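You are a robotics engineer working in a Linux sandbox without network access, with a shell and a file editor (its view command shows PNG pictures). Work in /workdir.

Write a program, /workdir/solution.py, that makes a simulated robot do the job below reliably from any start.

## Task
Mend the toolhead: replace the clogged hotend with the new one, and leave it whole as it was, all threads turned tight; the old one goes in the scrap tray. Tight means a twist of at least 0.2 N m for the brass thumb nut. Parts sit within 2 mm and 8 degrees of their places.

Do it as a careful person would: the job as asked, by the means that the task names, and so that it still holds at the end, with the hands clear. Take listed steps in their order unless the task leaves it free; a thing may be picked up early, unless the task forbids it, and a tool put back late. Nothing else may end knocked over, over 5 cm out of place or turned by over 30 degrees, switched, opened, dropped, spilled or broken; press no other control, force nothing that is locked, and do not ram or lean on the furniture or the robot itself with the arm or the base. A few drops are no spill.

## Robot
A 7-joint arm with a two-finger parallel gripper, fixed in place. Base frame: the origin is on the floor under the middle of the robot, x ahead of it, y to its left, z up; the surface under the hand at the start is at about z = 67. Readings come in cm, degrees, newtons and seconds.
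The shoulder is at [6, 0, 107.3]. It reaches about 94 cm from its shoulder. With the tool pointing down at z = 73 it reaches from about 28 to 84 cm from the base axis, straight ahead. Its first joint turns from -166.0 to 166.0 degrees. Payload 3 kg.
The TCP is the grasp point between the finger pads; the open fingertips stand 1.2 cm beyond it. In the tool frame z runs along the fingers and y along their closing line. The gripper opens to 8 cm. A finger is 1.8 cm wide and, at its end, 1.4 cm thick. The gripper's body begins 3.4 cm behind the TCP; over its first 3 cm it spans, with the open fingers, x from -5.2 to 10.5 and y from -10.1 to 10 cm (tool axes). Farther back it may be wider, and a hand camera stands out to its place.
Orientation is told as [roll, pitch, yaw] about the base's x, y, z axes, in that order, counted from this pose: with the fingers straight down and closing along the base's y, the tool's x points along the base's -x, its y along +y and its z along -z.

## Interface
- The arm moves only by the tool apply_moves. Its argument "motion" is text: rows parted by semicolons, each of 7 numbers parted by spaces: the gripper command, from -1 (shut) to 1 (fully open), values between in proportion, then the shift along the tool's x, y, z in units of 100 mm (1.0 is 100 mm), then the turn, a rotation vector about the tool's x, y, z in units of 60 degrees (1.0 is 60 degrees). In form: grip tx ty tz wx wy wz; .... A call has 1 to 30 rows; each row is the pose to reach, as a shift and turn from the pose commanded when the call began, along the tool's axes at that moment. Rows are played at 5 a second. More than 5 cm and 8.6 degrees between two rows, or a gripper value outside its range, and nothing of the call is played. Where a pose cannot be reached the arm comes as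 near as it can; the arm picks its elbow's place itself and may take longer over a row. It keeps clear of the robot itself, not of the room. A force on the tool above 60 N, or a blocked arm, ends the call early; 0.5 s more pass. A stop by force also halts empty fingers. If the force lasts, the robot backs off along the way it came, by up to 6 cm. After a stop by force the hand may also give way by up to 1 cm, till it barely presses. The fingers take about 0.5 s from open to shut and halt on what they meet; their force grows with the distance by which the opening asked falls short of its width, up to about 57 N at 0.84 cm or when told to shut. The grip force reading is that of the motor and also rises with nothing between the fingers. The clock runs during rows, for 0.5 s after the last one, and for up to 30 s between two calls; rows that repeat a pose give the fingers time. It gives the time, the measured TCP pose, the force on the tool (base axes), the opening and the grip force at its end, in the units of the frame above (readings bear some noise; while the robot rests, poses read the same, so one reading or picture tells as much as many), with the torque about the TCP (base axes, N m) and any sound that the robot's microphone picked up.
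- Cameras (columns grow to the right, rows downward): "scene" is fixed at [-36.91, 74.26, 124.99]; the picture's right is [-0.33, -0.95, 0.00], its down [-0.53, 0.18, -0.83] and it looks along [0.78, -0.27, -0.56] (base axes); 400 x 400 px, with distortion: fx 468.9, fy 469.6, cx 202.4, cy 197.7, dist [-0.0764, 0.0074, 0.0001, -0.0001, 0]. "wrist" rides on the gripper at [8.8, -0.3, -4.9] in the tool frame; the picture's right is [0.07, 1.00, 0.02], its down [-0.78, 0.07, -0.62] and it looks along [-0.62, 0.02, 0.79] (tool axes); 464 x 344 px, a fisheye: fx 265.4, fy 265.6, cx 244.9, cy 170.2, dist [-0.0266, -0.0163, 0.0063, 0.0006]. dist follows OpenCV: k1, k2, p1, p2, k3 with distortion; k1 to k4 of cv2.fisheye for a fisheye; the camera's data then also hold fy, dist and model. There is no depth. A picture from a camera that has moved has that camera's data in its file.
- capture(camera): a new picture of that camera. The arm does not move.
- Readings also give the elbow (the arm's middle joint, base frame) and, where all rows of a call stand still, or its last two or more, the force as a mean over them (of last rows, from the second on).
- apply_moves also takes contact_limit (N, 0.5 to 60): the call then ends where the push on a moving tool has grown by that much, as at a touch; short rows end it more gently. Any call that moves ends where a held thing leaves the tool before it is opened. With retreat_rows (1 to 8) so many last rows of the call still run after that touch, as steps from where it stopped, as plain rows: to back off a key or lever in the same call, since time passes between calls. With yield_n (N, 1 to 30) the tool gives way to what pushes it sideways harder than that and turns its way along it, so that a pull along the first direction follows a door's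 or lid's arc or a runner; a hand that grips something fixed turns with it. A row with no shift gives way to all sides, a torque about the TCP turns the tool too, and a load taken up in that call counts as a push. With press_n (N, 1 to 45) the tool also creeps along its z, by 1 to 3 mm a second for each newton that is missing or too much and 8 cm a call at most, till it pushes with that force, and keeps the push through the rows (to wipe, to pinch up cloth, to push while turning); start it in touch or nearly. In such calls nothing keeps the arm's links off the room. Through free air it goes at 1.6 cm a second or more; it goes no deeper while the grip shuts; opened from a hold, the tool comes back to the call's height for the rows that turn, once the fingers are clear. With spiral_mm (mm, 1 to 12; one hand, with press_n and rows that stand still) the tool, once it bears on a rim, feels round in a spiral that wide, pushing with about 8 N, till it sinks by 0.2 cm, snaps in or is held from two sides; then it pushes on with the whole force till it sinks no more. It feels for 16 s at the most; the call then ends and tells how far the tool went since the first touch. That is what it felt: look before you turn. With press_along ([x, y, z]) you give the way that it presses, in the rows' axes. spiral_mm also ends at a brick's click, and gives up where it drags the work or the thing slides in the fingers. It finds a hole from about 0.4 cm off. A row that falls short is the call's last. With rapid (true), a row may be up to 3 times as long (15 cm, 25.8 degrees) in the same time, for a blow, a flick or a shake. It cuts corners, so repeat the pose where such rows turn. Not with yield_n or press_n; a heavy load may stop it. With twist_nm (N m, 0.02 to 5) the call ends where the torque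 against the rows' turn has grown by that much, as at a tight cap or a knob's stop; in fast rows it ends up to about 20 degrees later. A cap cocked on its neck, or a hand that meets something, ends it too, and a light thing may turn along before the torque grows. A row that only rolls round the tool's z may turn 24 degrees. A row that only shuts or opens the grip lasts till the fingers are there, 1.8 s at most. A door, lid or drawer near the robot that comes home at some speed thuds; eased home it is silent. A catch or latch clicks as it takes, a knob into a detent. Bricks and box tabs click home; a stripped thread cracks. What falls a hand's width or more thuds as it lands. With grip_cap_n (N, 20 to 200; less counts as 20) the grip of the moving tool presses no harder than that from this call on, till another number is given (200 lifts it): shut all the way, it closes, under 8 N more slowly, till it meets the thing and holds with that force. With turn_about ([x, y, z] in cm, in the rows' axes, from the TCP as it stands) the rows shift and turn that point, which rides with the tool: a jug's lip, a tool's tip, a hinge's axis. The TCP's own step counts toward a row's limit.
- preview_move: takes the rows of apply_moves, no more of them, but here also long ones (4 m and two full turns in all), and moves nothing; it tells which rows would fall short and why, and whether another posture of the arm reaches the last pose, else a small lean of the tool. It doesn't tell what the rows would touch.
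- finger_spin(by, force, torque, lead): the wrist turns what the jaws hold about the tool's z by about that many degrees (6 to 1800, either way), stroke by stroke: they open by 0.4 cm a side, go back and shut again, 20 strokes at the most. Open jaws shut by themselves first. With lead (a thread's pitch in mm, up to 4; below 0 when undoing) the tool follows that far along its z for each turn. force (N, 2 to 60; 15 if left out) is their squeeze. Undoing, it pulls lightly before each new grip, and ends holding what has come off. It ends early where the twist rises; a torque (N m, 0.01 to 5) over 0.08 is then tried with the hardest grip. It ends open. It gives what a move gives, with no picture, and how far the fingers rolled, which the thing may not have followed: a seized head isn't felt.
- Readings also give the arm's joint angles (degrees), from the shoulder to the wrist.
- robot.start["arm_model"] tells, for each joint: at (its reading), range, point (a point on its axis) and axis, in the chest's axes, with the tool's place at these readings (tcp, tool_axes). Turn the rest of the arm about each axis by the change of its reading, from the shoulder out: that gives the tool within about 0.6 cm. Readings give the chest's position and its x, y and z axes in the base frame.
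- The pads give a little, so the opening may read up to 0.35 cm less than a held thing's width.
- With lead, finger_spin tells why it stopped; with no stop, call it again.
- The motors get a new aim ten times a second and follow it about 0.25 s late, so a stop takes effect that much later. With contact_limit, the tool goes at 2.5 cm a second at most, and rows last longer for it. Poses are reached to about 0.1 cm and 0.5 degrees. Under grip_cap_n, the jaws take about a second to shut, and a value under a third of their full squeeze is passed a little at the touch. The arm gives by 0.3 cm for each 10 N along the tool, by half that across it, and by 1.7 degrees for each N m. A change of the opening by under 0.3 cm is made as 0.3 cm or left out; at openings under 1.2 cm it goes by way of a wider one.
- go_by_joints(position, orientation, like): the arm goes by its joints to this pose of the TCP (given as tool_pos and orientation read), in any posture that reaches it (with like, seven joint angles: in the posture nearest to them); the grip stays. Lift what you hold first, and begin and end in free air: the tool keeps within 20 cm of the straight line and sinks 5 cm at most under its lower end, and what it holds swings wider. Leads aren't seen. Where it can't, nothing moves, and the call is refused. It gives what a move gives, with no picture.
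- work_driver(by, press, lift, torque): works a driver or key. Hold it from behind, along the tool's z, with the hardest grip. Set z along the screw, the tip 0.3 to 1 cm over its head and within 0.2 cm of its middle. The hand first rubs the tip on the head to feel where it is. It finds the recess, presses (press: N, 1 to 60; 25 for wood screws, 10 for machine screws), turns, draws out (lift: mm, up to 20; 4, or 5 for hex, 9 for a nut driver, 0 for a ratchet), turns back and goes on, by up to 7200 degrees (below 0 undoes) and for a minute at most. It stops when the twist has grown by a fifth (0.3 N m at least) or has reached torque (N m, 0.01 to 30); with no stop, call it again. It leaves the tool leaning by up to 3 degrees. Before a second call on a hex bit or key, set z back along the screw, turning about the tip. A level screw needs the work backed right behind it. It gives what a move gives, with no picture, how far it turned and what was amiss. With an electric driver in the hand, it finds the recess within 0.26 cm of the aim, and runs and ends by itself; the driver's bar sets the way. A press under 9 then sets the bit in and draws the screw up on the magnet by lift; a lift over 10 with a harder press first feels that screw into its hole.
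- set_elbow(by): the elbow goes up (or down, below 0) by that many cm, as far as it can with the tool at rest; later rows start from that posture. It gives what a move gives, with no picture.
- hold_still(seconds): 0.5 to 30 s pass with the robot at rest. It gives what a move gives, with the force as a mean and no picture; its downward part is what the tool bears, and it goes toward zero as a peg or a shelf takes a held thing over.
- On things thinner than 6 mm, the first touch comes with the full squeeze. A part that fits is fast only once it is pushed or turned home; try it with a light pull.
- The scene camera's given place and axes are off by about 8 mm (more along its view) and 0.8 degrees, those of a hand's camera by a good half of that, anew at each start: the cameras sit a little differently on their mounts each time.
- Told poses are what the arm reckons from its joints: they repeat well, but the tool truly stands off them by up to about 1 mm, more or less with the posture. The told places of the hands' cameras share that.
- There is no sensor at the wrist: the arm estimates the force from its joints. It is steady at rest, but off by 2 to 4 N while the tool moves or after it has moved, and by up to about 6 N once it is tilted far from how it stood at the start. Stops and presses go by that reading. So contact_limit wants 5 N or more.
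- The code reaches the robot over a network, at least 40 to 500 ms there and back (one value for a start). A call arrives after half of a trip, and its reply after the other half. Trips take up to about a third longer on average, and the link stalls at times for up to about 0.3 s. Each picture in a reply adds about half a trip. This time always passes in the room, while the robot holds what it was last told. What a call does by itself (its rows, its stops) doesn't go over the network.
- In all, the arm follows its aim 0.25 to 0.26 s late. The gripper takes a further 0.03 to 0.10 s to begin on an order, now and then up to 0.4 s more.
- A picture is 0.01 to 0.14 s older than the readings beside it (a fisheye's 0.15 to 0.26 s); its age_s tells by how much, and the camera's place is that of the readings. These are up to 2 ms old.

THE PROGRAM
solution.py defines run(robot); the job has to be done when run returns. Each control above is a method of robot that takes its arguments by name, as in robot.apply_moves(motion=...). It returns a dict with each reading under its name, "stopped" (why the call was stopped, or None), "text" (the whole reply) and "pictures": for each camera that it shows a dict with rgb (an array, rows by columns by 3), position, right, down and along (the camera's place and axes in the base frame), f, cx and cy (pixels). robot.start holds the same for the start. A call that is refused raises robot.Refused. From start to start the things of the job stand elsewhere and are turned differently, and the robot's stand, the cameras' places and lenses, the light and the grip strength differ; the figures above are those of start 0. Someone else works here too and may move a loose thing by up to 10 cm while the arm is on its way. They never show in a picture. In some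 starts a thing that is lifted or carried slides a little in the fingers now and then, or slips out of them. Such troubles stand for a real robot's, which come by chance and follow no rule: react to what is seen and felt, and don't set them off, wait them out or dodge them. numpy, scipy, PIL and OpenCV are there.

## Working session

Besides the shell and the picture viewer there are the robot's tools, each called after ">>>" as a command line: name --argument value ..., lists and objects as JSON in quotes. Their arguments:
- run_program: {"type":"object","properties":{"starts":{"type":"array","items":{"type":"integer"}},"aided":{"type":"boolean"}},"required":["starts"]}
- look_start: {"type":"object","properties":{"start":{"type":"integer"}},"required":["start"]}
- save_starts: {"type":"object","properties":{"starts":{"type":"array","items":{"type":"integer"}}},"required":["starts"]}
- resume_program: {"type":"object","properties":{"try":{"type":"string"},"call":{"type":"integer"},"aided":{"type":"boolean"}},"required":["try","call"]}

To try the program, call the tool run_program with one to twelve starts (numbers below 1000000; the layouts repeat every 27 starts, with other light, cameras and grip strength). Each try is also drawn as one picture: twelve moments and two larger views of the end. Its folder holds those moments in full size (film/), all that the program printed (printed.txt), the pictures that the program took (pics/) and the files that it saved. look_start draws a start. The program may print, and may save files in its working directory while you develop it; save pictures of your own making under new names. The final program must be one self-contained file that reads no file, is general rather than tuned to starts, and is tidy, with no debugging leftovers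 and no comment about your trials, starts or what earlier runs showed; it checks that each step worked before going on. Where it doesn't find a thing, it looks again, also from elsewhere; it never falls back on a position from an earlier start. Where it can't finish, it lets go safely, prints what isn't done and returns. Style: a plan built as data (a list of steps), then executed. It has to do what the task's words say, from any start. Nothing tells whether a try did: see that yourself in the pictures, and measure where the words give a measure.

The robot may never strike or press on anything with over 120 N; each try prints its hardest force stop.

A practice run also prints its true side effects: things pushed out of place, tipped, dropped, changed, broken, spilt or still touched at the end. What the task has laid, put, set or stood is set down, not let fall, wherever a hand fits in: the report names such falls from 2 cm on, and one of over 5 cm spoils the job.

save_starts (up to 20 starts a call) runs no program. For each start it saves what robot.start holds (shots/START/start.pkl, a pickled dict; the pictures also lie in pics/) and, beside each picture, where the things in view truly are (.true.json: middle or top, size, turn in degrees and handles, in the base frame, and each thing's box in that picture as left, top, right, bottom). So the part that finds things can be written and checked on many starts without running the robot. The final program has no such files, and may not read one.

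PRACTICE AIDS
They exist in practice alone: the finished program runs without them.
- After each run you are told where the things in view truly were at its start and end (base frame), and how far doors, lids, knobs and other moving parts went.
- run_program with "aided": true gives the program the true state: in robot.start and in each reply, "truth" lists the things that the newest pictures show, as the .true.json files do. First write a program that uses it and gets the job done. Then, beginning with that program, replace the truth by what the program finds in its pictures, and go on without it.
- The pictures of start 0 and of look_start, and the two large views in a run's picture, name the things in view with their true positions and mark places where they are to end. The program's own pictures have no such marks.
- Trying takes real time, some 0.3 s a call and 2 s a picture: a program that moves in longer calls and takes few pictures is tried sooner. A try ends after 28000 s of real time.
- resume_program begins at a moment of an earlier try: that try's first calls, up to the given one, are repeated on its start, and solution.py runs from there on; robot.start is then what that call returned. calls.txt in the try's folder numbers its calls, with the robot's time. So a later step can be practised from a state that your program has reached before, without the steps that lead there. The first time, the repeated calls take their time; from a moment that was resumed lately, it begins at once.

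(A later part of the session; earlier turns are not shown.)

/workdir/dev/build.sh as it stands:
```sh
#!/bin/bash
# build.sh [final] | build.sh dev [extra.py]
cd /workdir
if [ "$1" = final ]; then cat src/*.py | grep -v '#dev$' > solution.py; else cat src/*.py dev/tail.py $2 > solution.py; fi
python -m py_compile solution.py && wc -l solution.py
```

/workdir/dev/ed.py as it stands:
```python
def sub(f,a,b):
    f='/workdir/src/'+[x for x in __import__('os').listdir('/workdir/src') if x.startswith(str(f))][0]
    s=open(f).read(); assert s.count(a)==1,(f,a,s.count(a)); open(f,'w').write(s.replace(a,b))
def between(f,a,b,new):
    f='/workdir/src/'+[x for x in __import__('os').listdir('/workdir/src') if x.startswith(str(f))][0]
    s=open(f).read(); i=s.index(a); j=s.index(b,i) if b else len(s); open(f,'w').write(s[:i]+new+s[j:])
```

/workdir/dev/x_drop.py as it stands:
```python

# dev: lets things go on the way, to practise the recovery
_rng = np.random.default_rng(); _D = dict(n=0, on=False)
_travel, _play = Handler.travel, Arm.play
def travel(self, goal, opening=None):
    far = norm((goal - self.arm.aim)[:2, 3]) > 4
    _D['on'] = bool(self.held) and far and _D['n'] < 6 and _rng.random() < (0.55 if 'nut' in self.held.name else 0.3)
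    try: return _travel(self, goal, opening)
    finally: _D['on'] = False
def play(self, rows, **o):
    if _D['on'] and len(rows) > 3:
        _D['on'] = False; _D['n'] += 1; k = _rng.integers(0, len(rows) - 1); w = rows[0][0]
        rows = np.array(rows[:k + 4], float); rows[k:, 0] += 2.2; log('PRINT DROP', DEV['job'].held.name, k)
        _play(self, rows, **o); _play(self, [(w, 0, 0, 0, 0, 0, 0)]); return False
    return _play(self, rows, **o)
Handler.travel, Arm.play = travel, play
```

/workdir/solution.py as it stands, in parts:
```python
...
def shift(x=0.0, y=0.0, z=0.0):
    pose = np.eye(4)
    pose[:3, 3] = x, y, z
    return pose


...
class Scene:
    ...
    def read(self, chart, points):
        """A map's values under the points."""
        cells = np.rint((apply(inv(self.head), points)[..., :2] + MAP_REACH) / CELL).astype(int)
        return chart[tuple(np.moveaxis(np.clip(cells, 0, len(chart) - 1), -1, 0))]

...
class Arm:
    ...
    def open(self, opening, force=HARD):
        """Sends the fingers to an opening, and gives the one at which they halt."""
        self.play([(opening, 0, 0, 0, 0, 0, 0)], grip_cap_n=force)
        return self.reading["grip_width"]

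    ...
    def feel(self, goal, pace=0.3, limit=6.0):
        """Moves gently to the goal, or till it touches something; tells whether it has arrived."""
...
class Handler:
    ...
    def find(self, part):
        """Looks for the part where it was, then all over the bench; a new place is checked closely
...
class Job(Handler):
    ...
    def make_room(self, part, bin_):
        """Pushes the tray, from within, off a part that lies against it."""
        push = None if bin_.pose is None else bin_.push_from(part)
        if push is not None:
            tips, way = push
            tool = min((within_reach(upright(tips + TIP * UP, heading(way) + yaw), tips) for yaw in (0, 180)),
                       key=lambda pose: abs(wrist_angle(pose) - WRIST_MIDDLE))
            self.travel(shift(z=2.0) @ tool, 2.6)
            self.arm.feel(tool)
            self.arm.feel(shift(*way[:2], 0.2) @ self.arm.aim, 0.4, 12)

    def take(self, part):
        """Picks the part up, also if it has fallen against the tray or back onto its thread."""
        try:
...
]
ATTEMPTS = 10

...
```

>>> run_program --starts '[203,564,565,566,567,568,569,570,571,572,573,574]'

```text
start 203: the program ran to its end; ended at 689 s after 391 calls; force stops 0; side effects: none; picture: runs/038_start203/film.png
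truly, at the start (base frame, cm): new hotend middle [32.7, 57.6, 71.2], turned -169.0 degrees; fan shroud middle [48.0, 47.6, 74.8], turned -84.0 degrees; brass thumb nut middle [47.4, 52.8, 75.6], turned 23.0 degrees; brass thumb nut middle [48.6, 42.5, 75.6], turned 167.0 degrees; clogged hotend middle [48.0, 47.6, 72.7], turned -84.0 degrees; scrap tray top [47.2, 63.6, 70.5], turned -97.0 degrees
truly, at the end (base frame, cm): new hotend middle [48.0, 47.6, 72.7], turned -84.0 degrees; fan shroud middle [48.0, 47.6, 74.8], turned -84.0 degrees; brass thumb nut middle [47.4, 52.8, 75.5], turned 152.0 degrees; brass thumb nut middle [48.6, 42.5, 75.5], turned -13.0 degrees; clogged hotend middle [47.4, 63.8, 71.6], turned -80.0 degrees; scrap tray top [47.2, 63.6, 70.5], turned -97.0 degrees; scrap tray middle [47.2, 63.6, 71.5], turned -97.0 degrees; levelling wheel middle [47.0, 83.2, 70.9], turned -69.0 degrees; levelling wheel middle [55.9, 81.5, 70.9], turned -63.0 degrees; toolhead leaflet middle [79.8, 43.7, 83.2], turned -98.0 degrees; linear bearing middle [29.1, 80.3, 71.2], turned -53.0 degrees; linear bearing middle [32.7, 82.9, 71.2], turned -53.0 degrees; levelling wheel middle [37.6, 88.0, 70.9], turned -85.0 degrees; bearing rest middle [28.5, 84.8, 70.4], turned -53.0 degrees; linear bearing middle [24.3, 86.7, 71.2], turned -53.0 degrees
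The right nut is tightened to about 0.61 N m.
The left nut is tightened to about 0.66 N m.
The toolhead is mended.

start 564: the program ran to its end; ended at 1004 s after 579 calls; force stops 0; side effects: none; picture: runs/038_start564/film.png
truly, at the start (base frame, cm): new hotend middle [39.8, 60.0, 76.5], turned 114.0 degrees; fan shroud middle [23.1, 66.3, 80.0], turned -47.0 degrees; brass thumb nut middle [19.6, 70.0, 80.7], turned -47.0 degrees; brass thumb nut middle [26.6, 62.6, 80.7], turned -47.0 degrees; clogged hotend middle [23.0, 66.3, 78.0], turned -47.0 degrees; scrap tray top [16.1, 81.1, 75.8], turned 139.0 degrees; scrap tray middle [16.1, 81.1, 76.9], turned 139.0 degrees
truly, at the end (base frame, cm): new hotend middle [23.0, 66.3, 78.0], turned -47.0 degrees; fan shroud middle [23.1, 66.4, 80.0], turned -47.0 degrees; brass thumb nut middle [19.6, 70.0, 80.7], turned 21.0 degrees; brass thumb nut middle [26.6, 62.6, 80.7], turned 95.0 degrees; clogged hotend middle [15.9, 81.2, 77.0], turned -56.0 degrees; scrap tray top [16.1, 81.3, 75.8], turned 139.0 degrees; scrap tray middle [16.1, 81.3, 76.9], turned 139.0 degrees; toolhead leaflet middle [40.2, 84.9, 90.2], turned -48.0 degrees; levelling wheel middle [2.1, 88.7, 76.3], turned -85.0 degrees; levelling wheel middle [8.5, 94.7, 76.3], turned -45.0 degrees; linear bearing middle [-7.8, 81.9, 76.7], turned -30.0 degrees; linear bearing middle [-10.3, 77.5, 76.7], turned -30.0 degrees; levelling wheel middle [-2.7, 95.1, 76.3], turned -14.0 degrees; bearing rest middle [-13.0, 81.9, 75.8], turned -30.0 degrees; linear bearing middle [-15.6, 86.4, 76.7], turned -30.0 degrees; linear bearing middle [-18.1, 81.9, 76.7], turned -30.0 degrees
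set the right nut aside: the right nut has slipped out of the fingers
fit the new hotend: the new hotend has not gone into its place
fit the new hotend: the new hotend has not gone into its place
start the right nut: the right nut has slipped out of the fingers
The right nut is tightened to about 0.56 N m.
The left nut is tightened to about 0.59 N m.
The toolhead is mended.

start 565: the program ran to its end; ended at 839 s after 461 calls; force stops 0; side effects: none; picture: runs/038_start565/film.png
truly, at the start (base frame, cm): new hotend middle [18.5, 42.9, 67.7], turned -75.0 degrees; fan shroud middle [16.1, 64.3, 70.7], turned -39.0 degrees; brass thumb nut middle [12.7, 67.1, 71.2], turned -39.0 degrees; brass thumb nut middle [19.5, 61.6, 71.2], turned -39.0 degrees; clogged hotend middle [16.1, 64.3, 68.9], turned -39.0 degrees; scrap tray top [4.6, 74.2, 67.1], turned -39.0 degrees
truly, at the end (base frame, cm): new hotend middle [16.0, 64.3, 68.9], turned -39.0 degrees; fan shroud middle [16.1, 64.4, 70.7], turned -39.0 degrees; brass thumb nut middle [12.7, 67.1, 71.2], turned 81.0 degrees; brass thumb nut middle [19.5, 61.6, 71.2], turned -10.0 degrees; clogged hotend middle [4.7, 74.3, 68.0], turned -40.0 degrees; scrap tray top [4.6, 74.2, 67.1], turned -39.0 degrees; scrap tray middle [4.6, 74.2, 68.0], turned -39.0 degrees; toolhead leaflet middle [28.7, 82.4, 79.2], turned -38.0 degrees; levelling wheel middle [-3.4, 83.5, 67.5], turned 9.0 degrees; linear bearing middle [-15.8, 75.9, 67.8], turned -26.0 degrees; linear bearing middle [-17.5, 72.4, 67.8], turned -26.0 degrees; levelling wheel middle [-13.3, 85.1, 67.5], turned -91.0 degrees; bearing rest middle [-19.9, 75.7, 67.0], turned -26.0 degrees; levelling wheel middle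 [-2.4, 96.1, 67.5], turned -77.0 degrees; linear bearing middle [-22.3, 79.1, 67.8], turned -26.0 degrees; linear bearing middle [-24.0, 75.5, 67.8], turned -26.0 degrees
The right nut is tightened to about 0.34 N m.
start the left nut: the left nut has slipped out of the fingers
The left nut is tightened to about 0.41 N m.
The toolhead is mended.

start 566: the program ran to its end; ended at 1536 s after 765 calls; force stops 0; side effects: none; picture: runs/038_start566/film.png
truly, at the start (base frame, cm): new hotend middle [45.2, 51.4, 78.1], turned 34.0 degrees; fan shroud middle [33.1, 64.9, 81.7], turned -50.0 degrees; brass thumb nut middle [29.7, 69.0, 82.5], turned -144.0 degrees; brass thumb nut middle [36.4, 60.9, 82.4], turned 55.0 degrees; clogged hotend middle [33.0, 64.9, 79.6], turned -50.0 degrees; scrap tray top [22.8, 80.0, 77.3], turned -63.0 degrees
truly, at the end (base frame, cm): new hotend middle [33.0, 64.9, 79.6], turned -50.0 degrees; fan shroud middle [33.1, 65.0, 81.7], turned -50.0 degrees; brass thumb nut middle [29.7, 69.0, 82.4], turned -151.0 degrees; brass thumb nut middle [36.4, 60.9, 82.4], turned -90.0 degrees; clogged hotend middle [24.9, 81.2, 78.5], turned -52.0 degrees; scrap tray top [25.1, 81.2, 77.3], turned -60.0 degrees; scrap tray middle [25.1, 81.2, 78.3], turned -60.0 degrees; toolhead leaflet middle [52.4, 80.1, 91.2], turned -57.0 degrees; levelling wheel middle [14.6, 88.1, 77.7], turned -82.0 degrees; linear bearing middle [3.0, 80.2, 78.0], turned -26.0 degrees; linear bearing middle [5.2, 84.7, 78.0], turned -26.0 degrees; levelling wheel middle [18.8, 96.6, 77.7], turned -49.0 degrees; bearing rest middle [0.3, 84.4, 77.3], turned -26.0 degrees; levelling wheel middle [10.7, 98.6, 77.7], turned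 -61.0 degrees; linear bearing middle [-4.7, 84.0, 78.0], turned -26.0 degrees; linear bearing middle [-2.5, 88.5, 78.0], turned -26.0 degrees
set the left nut aside: the left nut has slipped out of the fingers
fit the new hotend: the new hotend has not gone into its place
start the right nut: the right nut has not gone into its place
The right nut is tightened to about 0.34 N m.
start the left nut: the left nut is no longer where it was
start the left nut: the left nut has slipped out of the fingers
start the left nut: the left nut has slipped out of the fingers
start the left nut: there is no room for the fingers at the left nut
start the left nut: there is no room for the fingers at the left nut
start the left nut: the fingers have not got hold of the left nut
The left nut is tightened to about 0.40 N m.
The toolhead is mended.

start 567: the program ran to its end; ended at 823 s after 443 calls; force stops 0; side effects: none; picture: runs/038_start567/film.png
truly, at the start (base frame, cm): new hotend middle [43.4, 47.6, 68.0], turned 121.0 degrees; fan shroud middle [28.4, 55.4, 71.0], turned -51.0 degrees; brass thumb nut middle [25.7, 58.7, 71.6], turned -51.0 degrees; brass thumb nut middle [31.2, 52.0, 71.6], turned -38.0 degrees; clogged hotend middle [28.4, 55.3, 69.2], turned -51.0 degrees; scrap tray top [18.1, 67.2, 67.4], turned -33.0 degrees; linear bearing middle [0.9, 70.8, 68.1], turned -6.0 degrees
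truly, at the end (base frame, cm): new hotend middle [28.4, 55.3, 69.2], turned -51.0 degrees; fan shroud middle [28.5, 55.4, 71.0], turned -51.0 degrees; brass thumb nut middle [25.7, 58.7, 71.6], turned 6.0 degrees; brass thumb nut middle [31.2, 52.0, 71.6], turned -148.0 degrees; clogged hotend middle [18.2, 67.3, 68.4], turned -50.0 degrees; scrap tray top [18.1, 67.2, 67.4], turned -33.0 degrees; scrap tray middle [18.1, 67.2, 68.4], turned -33.0 degrees; levelling wheel middle [11.5, 76.5, 67.9], turned -19.0 degrees; toolhead leaflet middle [50.5, 68.0, 80.1], turned -54.0 degrees; linear bearing middle [0.9, 70.8, 68.1], turned -6.0 degrees; linear bearing middle [1.4, 75.0, 68.1], turned -6.0 degrees; levelling wheel middle [15.5, 85.7, 67.9], turned -97.0 degrees; levelling wheel middle [3.4, 80.8, 67.9], turned -27.0 degrees; bearing rest middle [-2.5, 73.3, 67.4], turned -6.0 degrees; linear bearing middle [-6.4, 71.6, 68.1], turned -6.0 degrees; linear bearing middle [-5.9, 75.8, 68.1], turned -6.0 degrees
The right nut is tightened to about 0.38 N m.
The left nut is tightened to about 0.47 N m.
The toolhead is mended.

start 568: the program ran to its end; ended at 953 s after 456 calls; force stops 0; side effects: none; picture: runs/038_start568/film.png
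truly, at the start (base frame, cm): new hotend middle [11.9, 51.4, 69.1], turned -130.0 degrees; fan shroud middle [25.8, 59.7, 72.5], turned -47.0 degrees; brass thumb nut middle [22.5, 63.2, 73.1], turned -47.0 degrees; brass thumb nut middle [29.1, 56.1, 73.1], turned 71.0 degrees; clogged hotend middle [25.8, 59.6, 70.5], turned -47.0 degrees; scrap tray top [13.7, 69.7, 68.4], turned -48.0 degrees; scrap tray middle [13.7, 69.7, 69.4], turned -48.0 degrees; linear bearing middle [-4.3, 73.8, 69.2], turned -2.0 degrees
truly, at the end (base frame, cm): new hotend middle [25.8, 59.6, 70.5], turned -47.0 degrees; fan shroud middle [25.8, 59.7, 72.5], turned -47.0 degrees; brass thumb nut middle [22.5, 63.2, 73.1], turned -39.0 degrees; brass thumb nut middle [29.1, 56.1, 73.1], turned 90.0 degrees; clogged hotend middle [13.6, 69.7, 69.5], turned -50.0 degrees; scrap tray top [13.7, 69.7, 68.4], turned -48.0 degrees; scrap tray middle [13.7, 69.7, 69.4], turned -48.0 degrees; toolhead leaflet middle [42.2, 74.2, 81.5], turned -54.0 degrees; levelling wheel middle [5.2, 77.4, 68.8], turned -27.0 degrees; levelling wheel middle [11.5, 83.7, 68.8], turned -65.0 degrees; linear bearing middle [-4.3, 73.8, 69.2], turned -2.0 degrees; linear bearing middle [-4.1, 78.2, 69.2], turned -2.0 degrees; levelling wheel middle [1.0, 84.9, 68.8], turned 8.0 degrees; bearing rest middle [-8.1, 76.2, 68.4], turned -2.0 degrees; linear bearing middle [-12.1, 74.1, 69.2], turned -2.0 degrees; linear bearing middle [-11.9, 78.5, 69.2], turned -2.0 degrees
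The right nut is tightened to about 0.41 N m.
The left nut is tightened to about 0.50 N m.
The toolhead is mended.

start 569: the program ran to its end; ended at 718 s after 390 calls; force stops 0; side effects: none; picture: runs/038_start569/film.png
truly, at the start (base frame, cm): new hotend middle [29.7, 66.5, 68.3], turned -89.0 degrees; fan shroud middle [19.0, 72.9, 71.6], turned -43.0 degrees; brass thumb nut middle [15.6, 76.1, 72.2], turned 177.0 degrees; brass thumb nut middle [22.5, 69.6, 72.2], turned 91.0 degrees; clogged hotend middle [19.0, 72.8, 69.7], turned -43.0 degrees; scrap tray top [8.7, 83.3, 67.6], turned -40.0 degrees; red t-shirt middle [57.6, 39.4, 67.5], its own corners (two of the hem, then the upper outer ends) [[54.8, 15.1, 67.4], [33.6, 34.9, 67.5], [48.1, 61.6, 67.6], [80.5, 31.4, 67.6]], the middle of its top edge [69.5, 52.0, 67.4], 100% lying open
truly, at the end (base frame, cm): new hotend middle [19.0, 72.8, 69.7], turned -43.0 degrees; fan shroud middle [19.1, 72.9, 71.6], turned -43.0 degrees; brass thumb nut middle [15.6, 76.1, 72.2], turned -5.0 degrees; brass thumb nut middle [22.5, 69.6, 72.2], turned -80.0 degrees; clogged hotend middle [8.7, 84.2, 68.7], turned -5.0 degrees; scrap tray top [8.7, 83.3, 67.6], turned -40.0 degrees; scrap tray middle [8.7, 83.3, 68.6], turned -40.0 degrees; levelling wheel middle [0.6, 90.1, 68.1], turned -86.0 degrees; toolhead leaflet middle [44.5, 85.3, 80.0], turned -42.0 degrees; linear bearing middle [-13.3, 84.4, 68.4], turned -8.0 degrees; levelling wheel middle [-1.1, 101.0, 68.1], turned -40.0 degrees; linear bearing middle [-12.6, 89.1, 68.4], turned -8.0 degrees; levelling wheel middle [-10.5, 97.9, 68.1], turned -40.0 degrees; bearing rest middle [-16.9, 87.3, 67.6],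 turned -8.0 degrees; levelling wheel middle [1.2, 107.7, 68.1], turned -64.0 degrees; linear bearing middle [-21.1, 85.6, 68.4], turned -8.0 degrees
The right nut is tightened to about 0.56 N m.
The left nut is tightened to about 0.54 N m.
The toolhead is mended.

start 570: the program ran to its end; ended at 767 s after 418 calls; force stops 0; side effects: none; picture: runs/038_start570/film.png
truly, at the start (base frame, cm): new hotend middle [5.3, 55.1, 74.3], turned -72.0 degrees; fan shroud middle [17.9, 67.4, 77.9], turned -42.0 degrees; brass thumb nut middle [14.0, 70.9, 78.7], turned 139.0 degrees; brass thumb nut middle [21.8, 63.9, 78.8], turned -3.0 degrees; clogged hotend middle [17.9, 67.3, 75.8], turned -42.0 degrees; scrap tray top [4.0, 78.1, 73.5], turned -41.0 degrees
truly, at the end (base frame, cm): new hotend middle [17.8, 67.3, 75.8], turned -42.0 degrees; fan shroud middle [17.9, 67.4, 77.9], turned -42.0 degrees; brass thumb nut middle [14.0, 70.9, 78.6], turned -141.0 degrees; brass thumb nut middle [21.8, 63.9, 78.6], turned -46.0 degrees; clogged hotend middle [3.9, 78.0, 74.7], turned -40.0 degrees; scrap tray top [4.0, 78.1, 73.5], turned -41.0 degrees; scrap tray middle [4.0, 78.1, 74.5], turned -41.0 degrees; toolhead leaflet middle [27.7, 97.9, 86.3], turned -40.0 degrees; linear bearing middle [-14.3, 82.5, 74.3], turned -40.0 degrees; levelling wheel middle [-9.6, 89.9, 74.0], turned -67.0 degrees; linear bearing middle [-17.4, 78.7, 74.3], turned -40.0 degrees; bearing rest middle [-19.1, 83.3, 73.5], turned -40.0 degrees; levelling wheel middle [-8.1, 100.3, 74.0], turned -46.0 degrees; linear bearing middle [-20.8, 87.8, 74.3], turned -40.0 degrees; linear bearing middle [-23.9, 84.1, 74.3], turned -40.0 degrees
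fit the new hotend: the new hotend is no longer where it was
The right nut is tightened to about 0.57 N m.
The left nut is tightened to about 0.58 N m.
The toolhead is mended.

start 571: the program ran to its end; ended at 860 s after 425 calls; force stops 0; side effects: none; picture: runs/038_start571/film.png
truly, at the start (base frame, cm): new hotend middle [26.3, 76.5, 71.1], turned 75.0 degrees; fan shroud middle [21.6, 70.5, 74.3], turned -41.0 degrees; brass thumb nut middle [18.1, 73.7, 75.0], turned 125.0 degrees; brass thumb nut middle [25.2, 67.4, 75.1], turned 125.0 degrees; clogged hotend middle [21.6, 70.5, 72.4], turned -41.0 degrees; scrap tray top [11.3, 79.5, 70.4], turned -42.0 degrees; linear bearing middle [-11.3, 83.2, 71.1], turned -60.0 degrees
truly, at the end (base frame, cm): new hotend middle [21.6, 70.5, 72.4], turned -42.0 degrees; fan shroud middle [21.7, 70.5, 74.3], turned -41.0 degrees; brass thumb nut middle [18.1, 73.7, 75.0], turned -109.0 degrees; brass thumb nut middle [25.2, 67.4, 75.0], turned 14.0 degrees; clogged hotend middle [11.2, 79.4, 71.4], turned -42.0 degrees; scrap tray top [11.3, 79.5, 70.4], turned -42.0 degrees; scrap tray middle [11.3, 79.5, 71.3], turned -42.0 degrees; toolhead leaflet middle [41.7, 88.7, 83.0], turned -59.0 degrees; levelling wheel middle [-1.3, 90.2, 70.8], turned -64.0 degrees; linear bearing middle [-7.3, 85.5, 71.1], turned -60.0 degrees; linear bearing middle [-11.3, 83.2, 71.1], turned -60.0 degrees; levelling wheel middle [4.0, 102.0, 70.8], turned -55.0 degrees; bearing rest middle [-11.4, 87.9, 70.3], turned -60.0 degrees; levelling wheel middle [-4.9, 97.4, 70.8], turned -79.0 degrees; linear bearing middle [-11.4, 92.5, 71.1], turned -60.0 degrees; linear bearing middle [-15.4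, 90.2, 71.1], turned -60.0 degrees
The right nut is tightened to about 0.47 N m.
The left nut is tightened to about 0.52 N m.
The toolhead is mended.

start 572: the program ran to its end; ended at 875 s after 437 calls; force stops 0; side effects: none; picture: runs/038_start572/film.png
truly, at the start (base frame, cm): new hotend middle [25.3, 56.0, 68.7], turned 75.0 degrees; fan shroud middle [13.3, 61.6, 71.7], turned -44.0 degrees; brass thumb nut middle [10.1, 64.7, 72.3], turned -44.0 degrees; brass thumb nut middle [16.4, 58.5, 72.4], turned -149.0 degrees; clogged hotend middle [13.2, 61.6, 69.9], turned -44.0 degrees; scrap tray top [2.9, 71.7, 68.1], turned -62.0 degrees; linear bearing middle [-18.0, 66.9, 68.8], turned -49.0 degrees; linear bearing middle [-14.9, 69.5, 68.8], turned -49.0 degrees; bearing rest middle [-18.9, 71.0, 68.1], turned -49.0 degrees; linear bearing middle [-22.9, 72.6, 68.8], turned -49.0 degrees; linear bearing middle [-19.9, 75.2, 68.8], turned -49.0 degrees
truly, at the end (base frame, cm): new hotend middle [13.2, 61.6, 69.9], turned -45.0 degrees; fan shroud middle [13.2, 61.7, 71.7], turned -45.0 degrees; brass thumb nut middle [10.1, 64.7, 72.3], turned -148.0 degrees; brass thumb nut middle [16.4, 58.5, 72.3], turned 28.0 degrees; clogged hotend middle [3.0, 71.7, 69.1], turned -40.0 degrees; scrap tray top [2.9, 71.7, 68.1], turned -62.0 degrees; scrap tray middle [2.9, 71.7, 69.1], turned -62.0 degrees; levelling wheel middle [-7.0, 78.4, 68.5], turned -2.0 degrees; levelling wheel middle [-1.2, 83.7, 68.5], turned 0.0 degrees; linear bearing middle [-14.9, 69.5, 68.8], turned -49.0 degrees; linear bearing middle [-18.0, 66.9, 68.8], turned -49.0 degrees; toolhead leaflet middle [38.8, 74.4, 79.1], turned -61.0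 degrees; bearing rest middle [-18.9, 71.0, 68.1], turned -49.0 degrees; linear bearing middle [-19.9, 75.2, 68.8], turned -49.0 degrees; levelling wheel middle [-11.5, 87.1, 68.5], turned -31.0 degrees; levelling wheel middle [-4.9, 93.2, 68.5], turned -24.0 degrees
The right nut is tightened to about 0.35 N m.
The left nut is tightened to about 0.31 N m.
The toolhead is mended.

start 573: the program ran to its end; ended at 741 s after 402 calls; force stops 0; side effects: none; picture: runs/038_start573/film.png
truly, at the start (base frame, cm): new hotend middle [43.4, 44.6, 68.2], turned 3.0 degrees; fan shroud middle [19.9, 56.2, 71.3], turned -50.0 degrees; brass thumb nut middle [17.0, 59.7, 71.9], turned -21.0 degrees; brass thumb nut middle [22.8, 52.8, 71.8], turned -50.0 degrees; clogged hotend middle [19.9, 56.2, 69.4], turned -50.0 degrees; scrap tray top [8.0, 68.2, 67.5], turned -32.0 degrees; linear bearing middle [-10.7, 68.7, 68.2], turned -81.0 degrees; linear bearing middle [-14.9, 68.1, 68.2], turned -81.0 degrees; scrap tray middle [8.0, 68.2, 68.4], turned -32.0 degrees; bearing rest middle [-13.3, 72.1, 67.5], turned -81.0 degrees; linear bearing middle [-11.8, 76.1, 68.2], turned -81.0 degrees; linear bearing middle [-16.0, 75.4, 68.2], turned -81.0 degrees; levelling wheel middle [-0.3, 77.7, 68.0], turned -48.0 degrees
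truly, at the end (base frame, cm): new hotend middle [19.9, 56.2, 69.4], turned -51.0 degrees; fan shroud middle [19.9, 56.3, 71.3], turned -51.0 degrees; brass thumb nut middle [17.0, 59.7, 71.8], turned 19.0 degrees; brass thumb nut middle [22.8, 52.8, 71.8], turned -78.0 degrees; clogged hotend middle [8.0, 68.2, 68.5], turned -50.0 degrees; scrap tray top [8.0, 68.3, 67.5], turned -32.0 degrees; scrap tray middle [8.0, 68.3, 68.4], turned -32.0 degrees; levelling wheel middle [6.5, 81.6, 68.0], turned -65.0 degrees; levelling wheel middle [-0.3, 77.7, 68.0], turned -48.0 degrees; linear bearing middle [-10.7, 68.7, 68.2], turned -81.0 degrees; toolhead leaflet middle [41.3, 79.1, 80.5], turned -36.0 degrees; levelling wheel middle [-4.2, 83.3, 68.0], turned -25.0 degrees; levelling wheel middle [1.5, 86.9, 68.0], turned -84.0 degrees; linear bearing middle [-14.9, 68.1, 68.2], turned -81.0 degrees; bearing rest middle [-13.3, 72.1, 67.5], turned -81.0 degrees; linear bearing middle [-11.8, 76.1, 68.2], turned -81.0 degrees
start the right nut: the right nut is no longer where it was
The right nut is tightened to about 0.53 N m.
The left nut is tightened to about 0.53 N m.
The toolhead is mended.

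start 574: the program ran to its end; ended at 662 s after 375 calls; force stops 0; side effects: none; picture: runs/038_start574/film.png
truly, at the start (base frame, cm): new hotend middle [12.9, 39.4, 68.8], turned -73.0 degrees; fan shroud middle [15.5, 54.1, 71.9], turned -42.0 degrees; brass thumb nut middle [12.1, 57.1, 72.6], turned -69.0 degrees; brass thumb nut middle [18.8, 51.1, 72.5], turned 113.0 degrees; clogged hotend middle [15.4, 54.1, 70.1], turned -42.0 degrees; scrap tray top [4.8, 63.7, 68.2], turned -25.0 degrees; toolhead leaflet middle [36.1, 66.0, 79.3], turned -28.0 degrees
truly, at the end (base frame, cm): new hotend middle [15.4, 54.1, 70.1], turned -42.0 degrees; fan shroud middle [15.5, 54.2, 71.9], turned -42.0 degrees; brass thumb nut middle [12.1, 57.1, 72.5], turned -67.0 degrees; brass thumb nut middle [18.8, 51.1, 72.5], turned 47.0 degrees; clogged hotend middle [4.8, 63.8, 69.2], turned -30.0 degrees; scrap tray top [4.8, 63.7, 68.2], turned -25.0 degrees; scrap tray middle [4.8, 63.7, 69.1], turned -25.0 degrees; toolhead leaflet middle [36.1, 66.0, 79.3], turned -28.0 degrees; levelling wheel middle [-8.4, 70.7, 68.5], turned -50.0 degrees; levelling wheel middle [-3.9, 75.8, 68.5], turned -35.0 degrees; linear bearing middle [-13.3, 66.5, 68.8], turned -42.0 degrees; linear bearing middle [-16.2, 63.3, 68.8], turned -42.0 degrees; bearing rest middle [-17.7, 67.5, 68.1], turned -42.0 degrees; levelling wheel middle [-11.2, 78.9, 68.5], turned -90.0 degrees; linear bearing middle [-19.1, 71.7, 68.8], turned -42.0 degrees; linear bearing middle [-22.0, 68.5, 68.8], turned -42.0 degrees
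start the right nut: the right nut is no longer where it was
The right nut is tightened to about 0.64 N m.
The left nut is tightened to about 0.76 N m.
The toolhead is mended.
```

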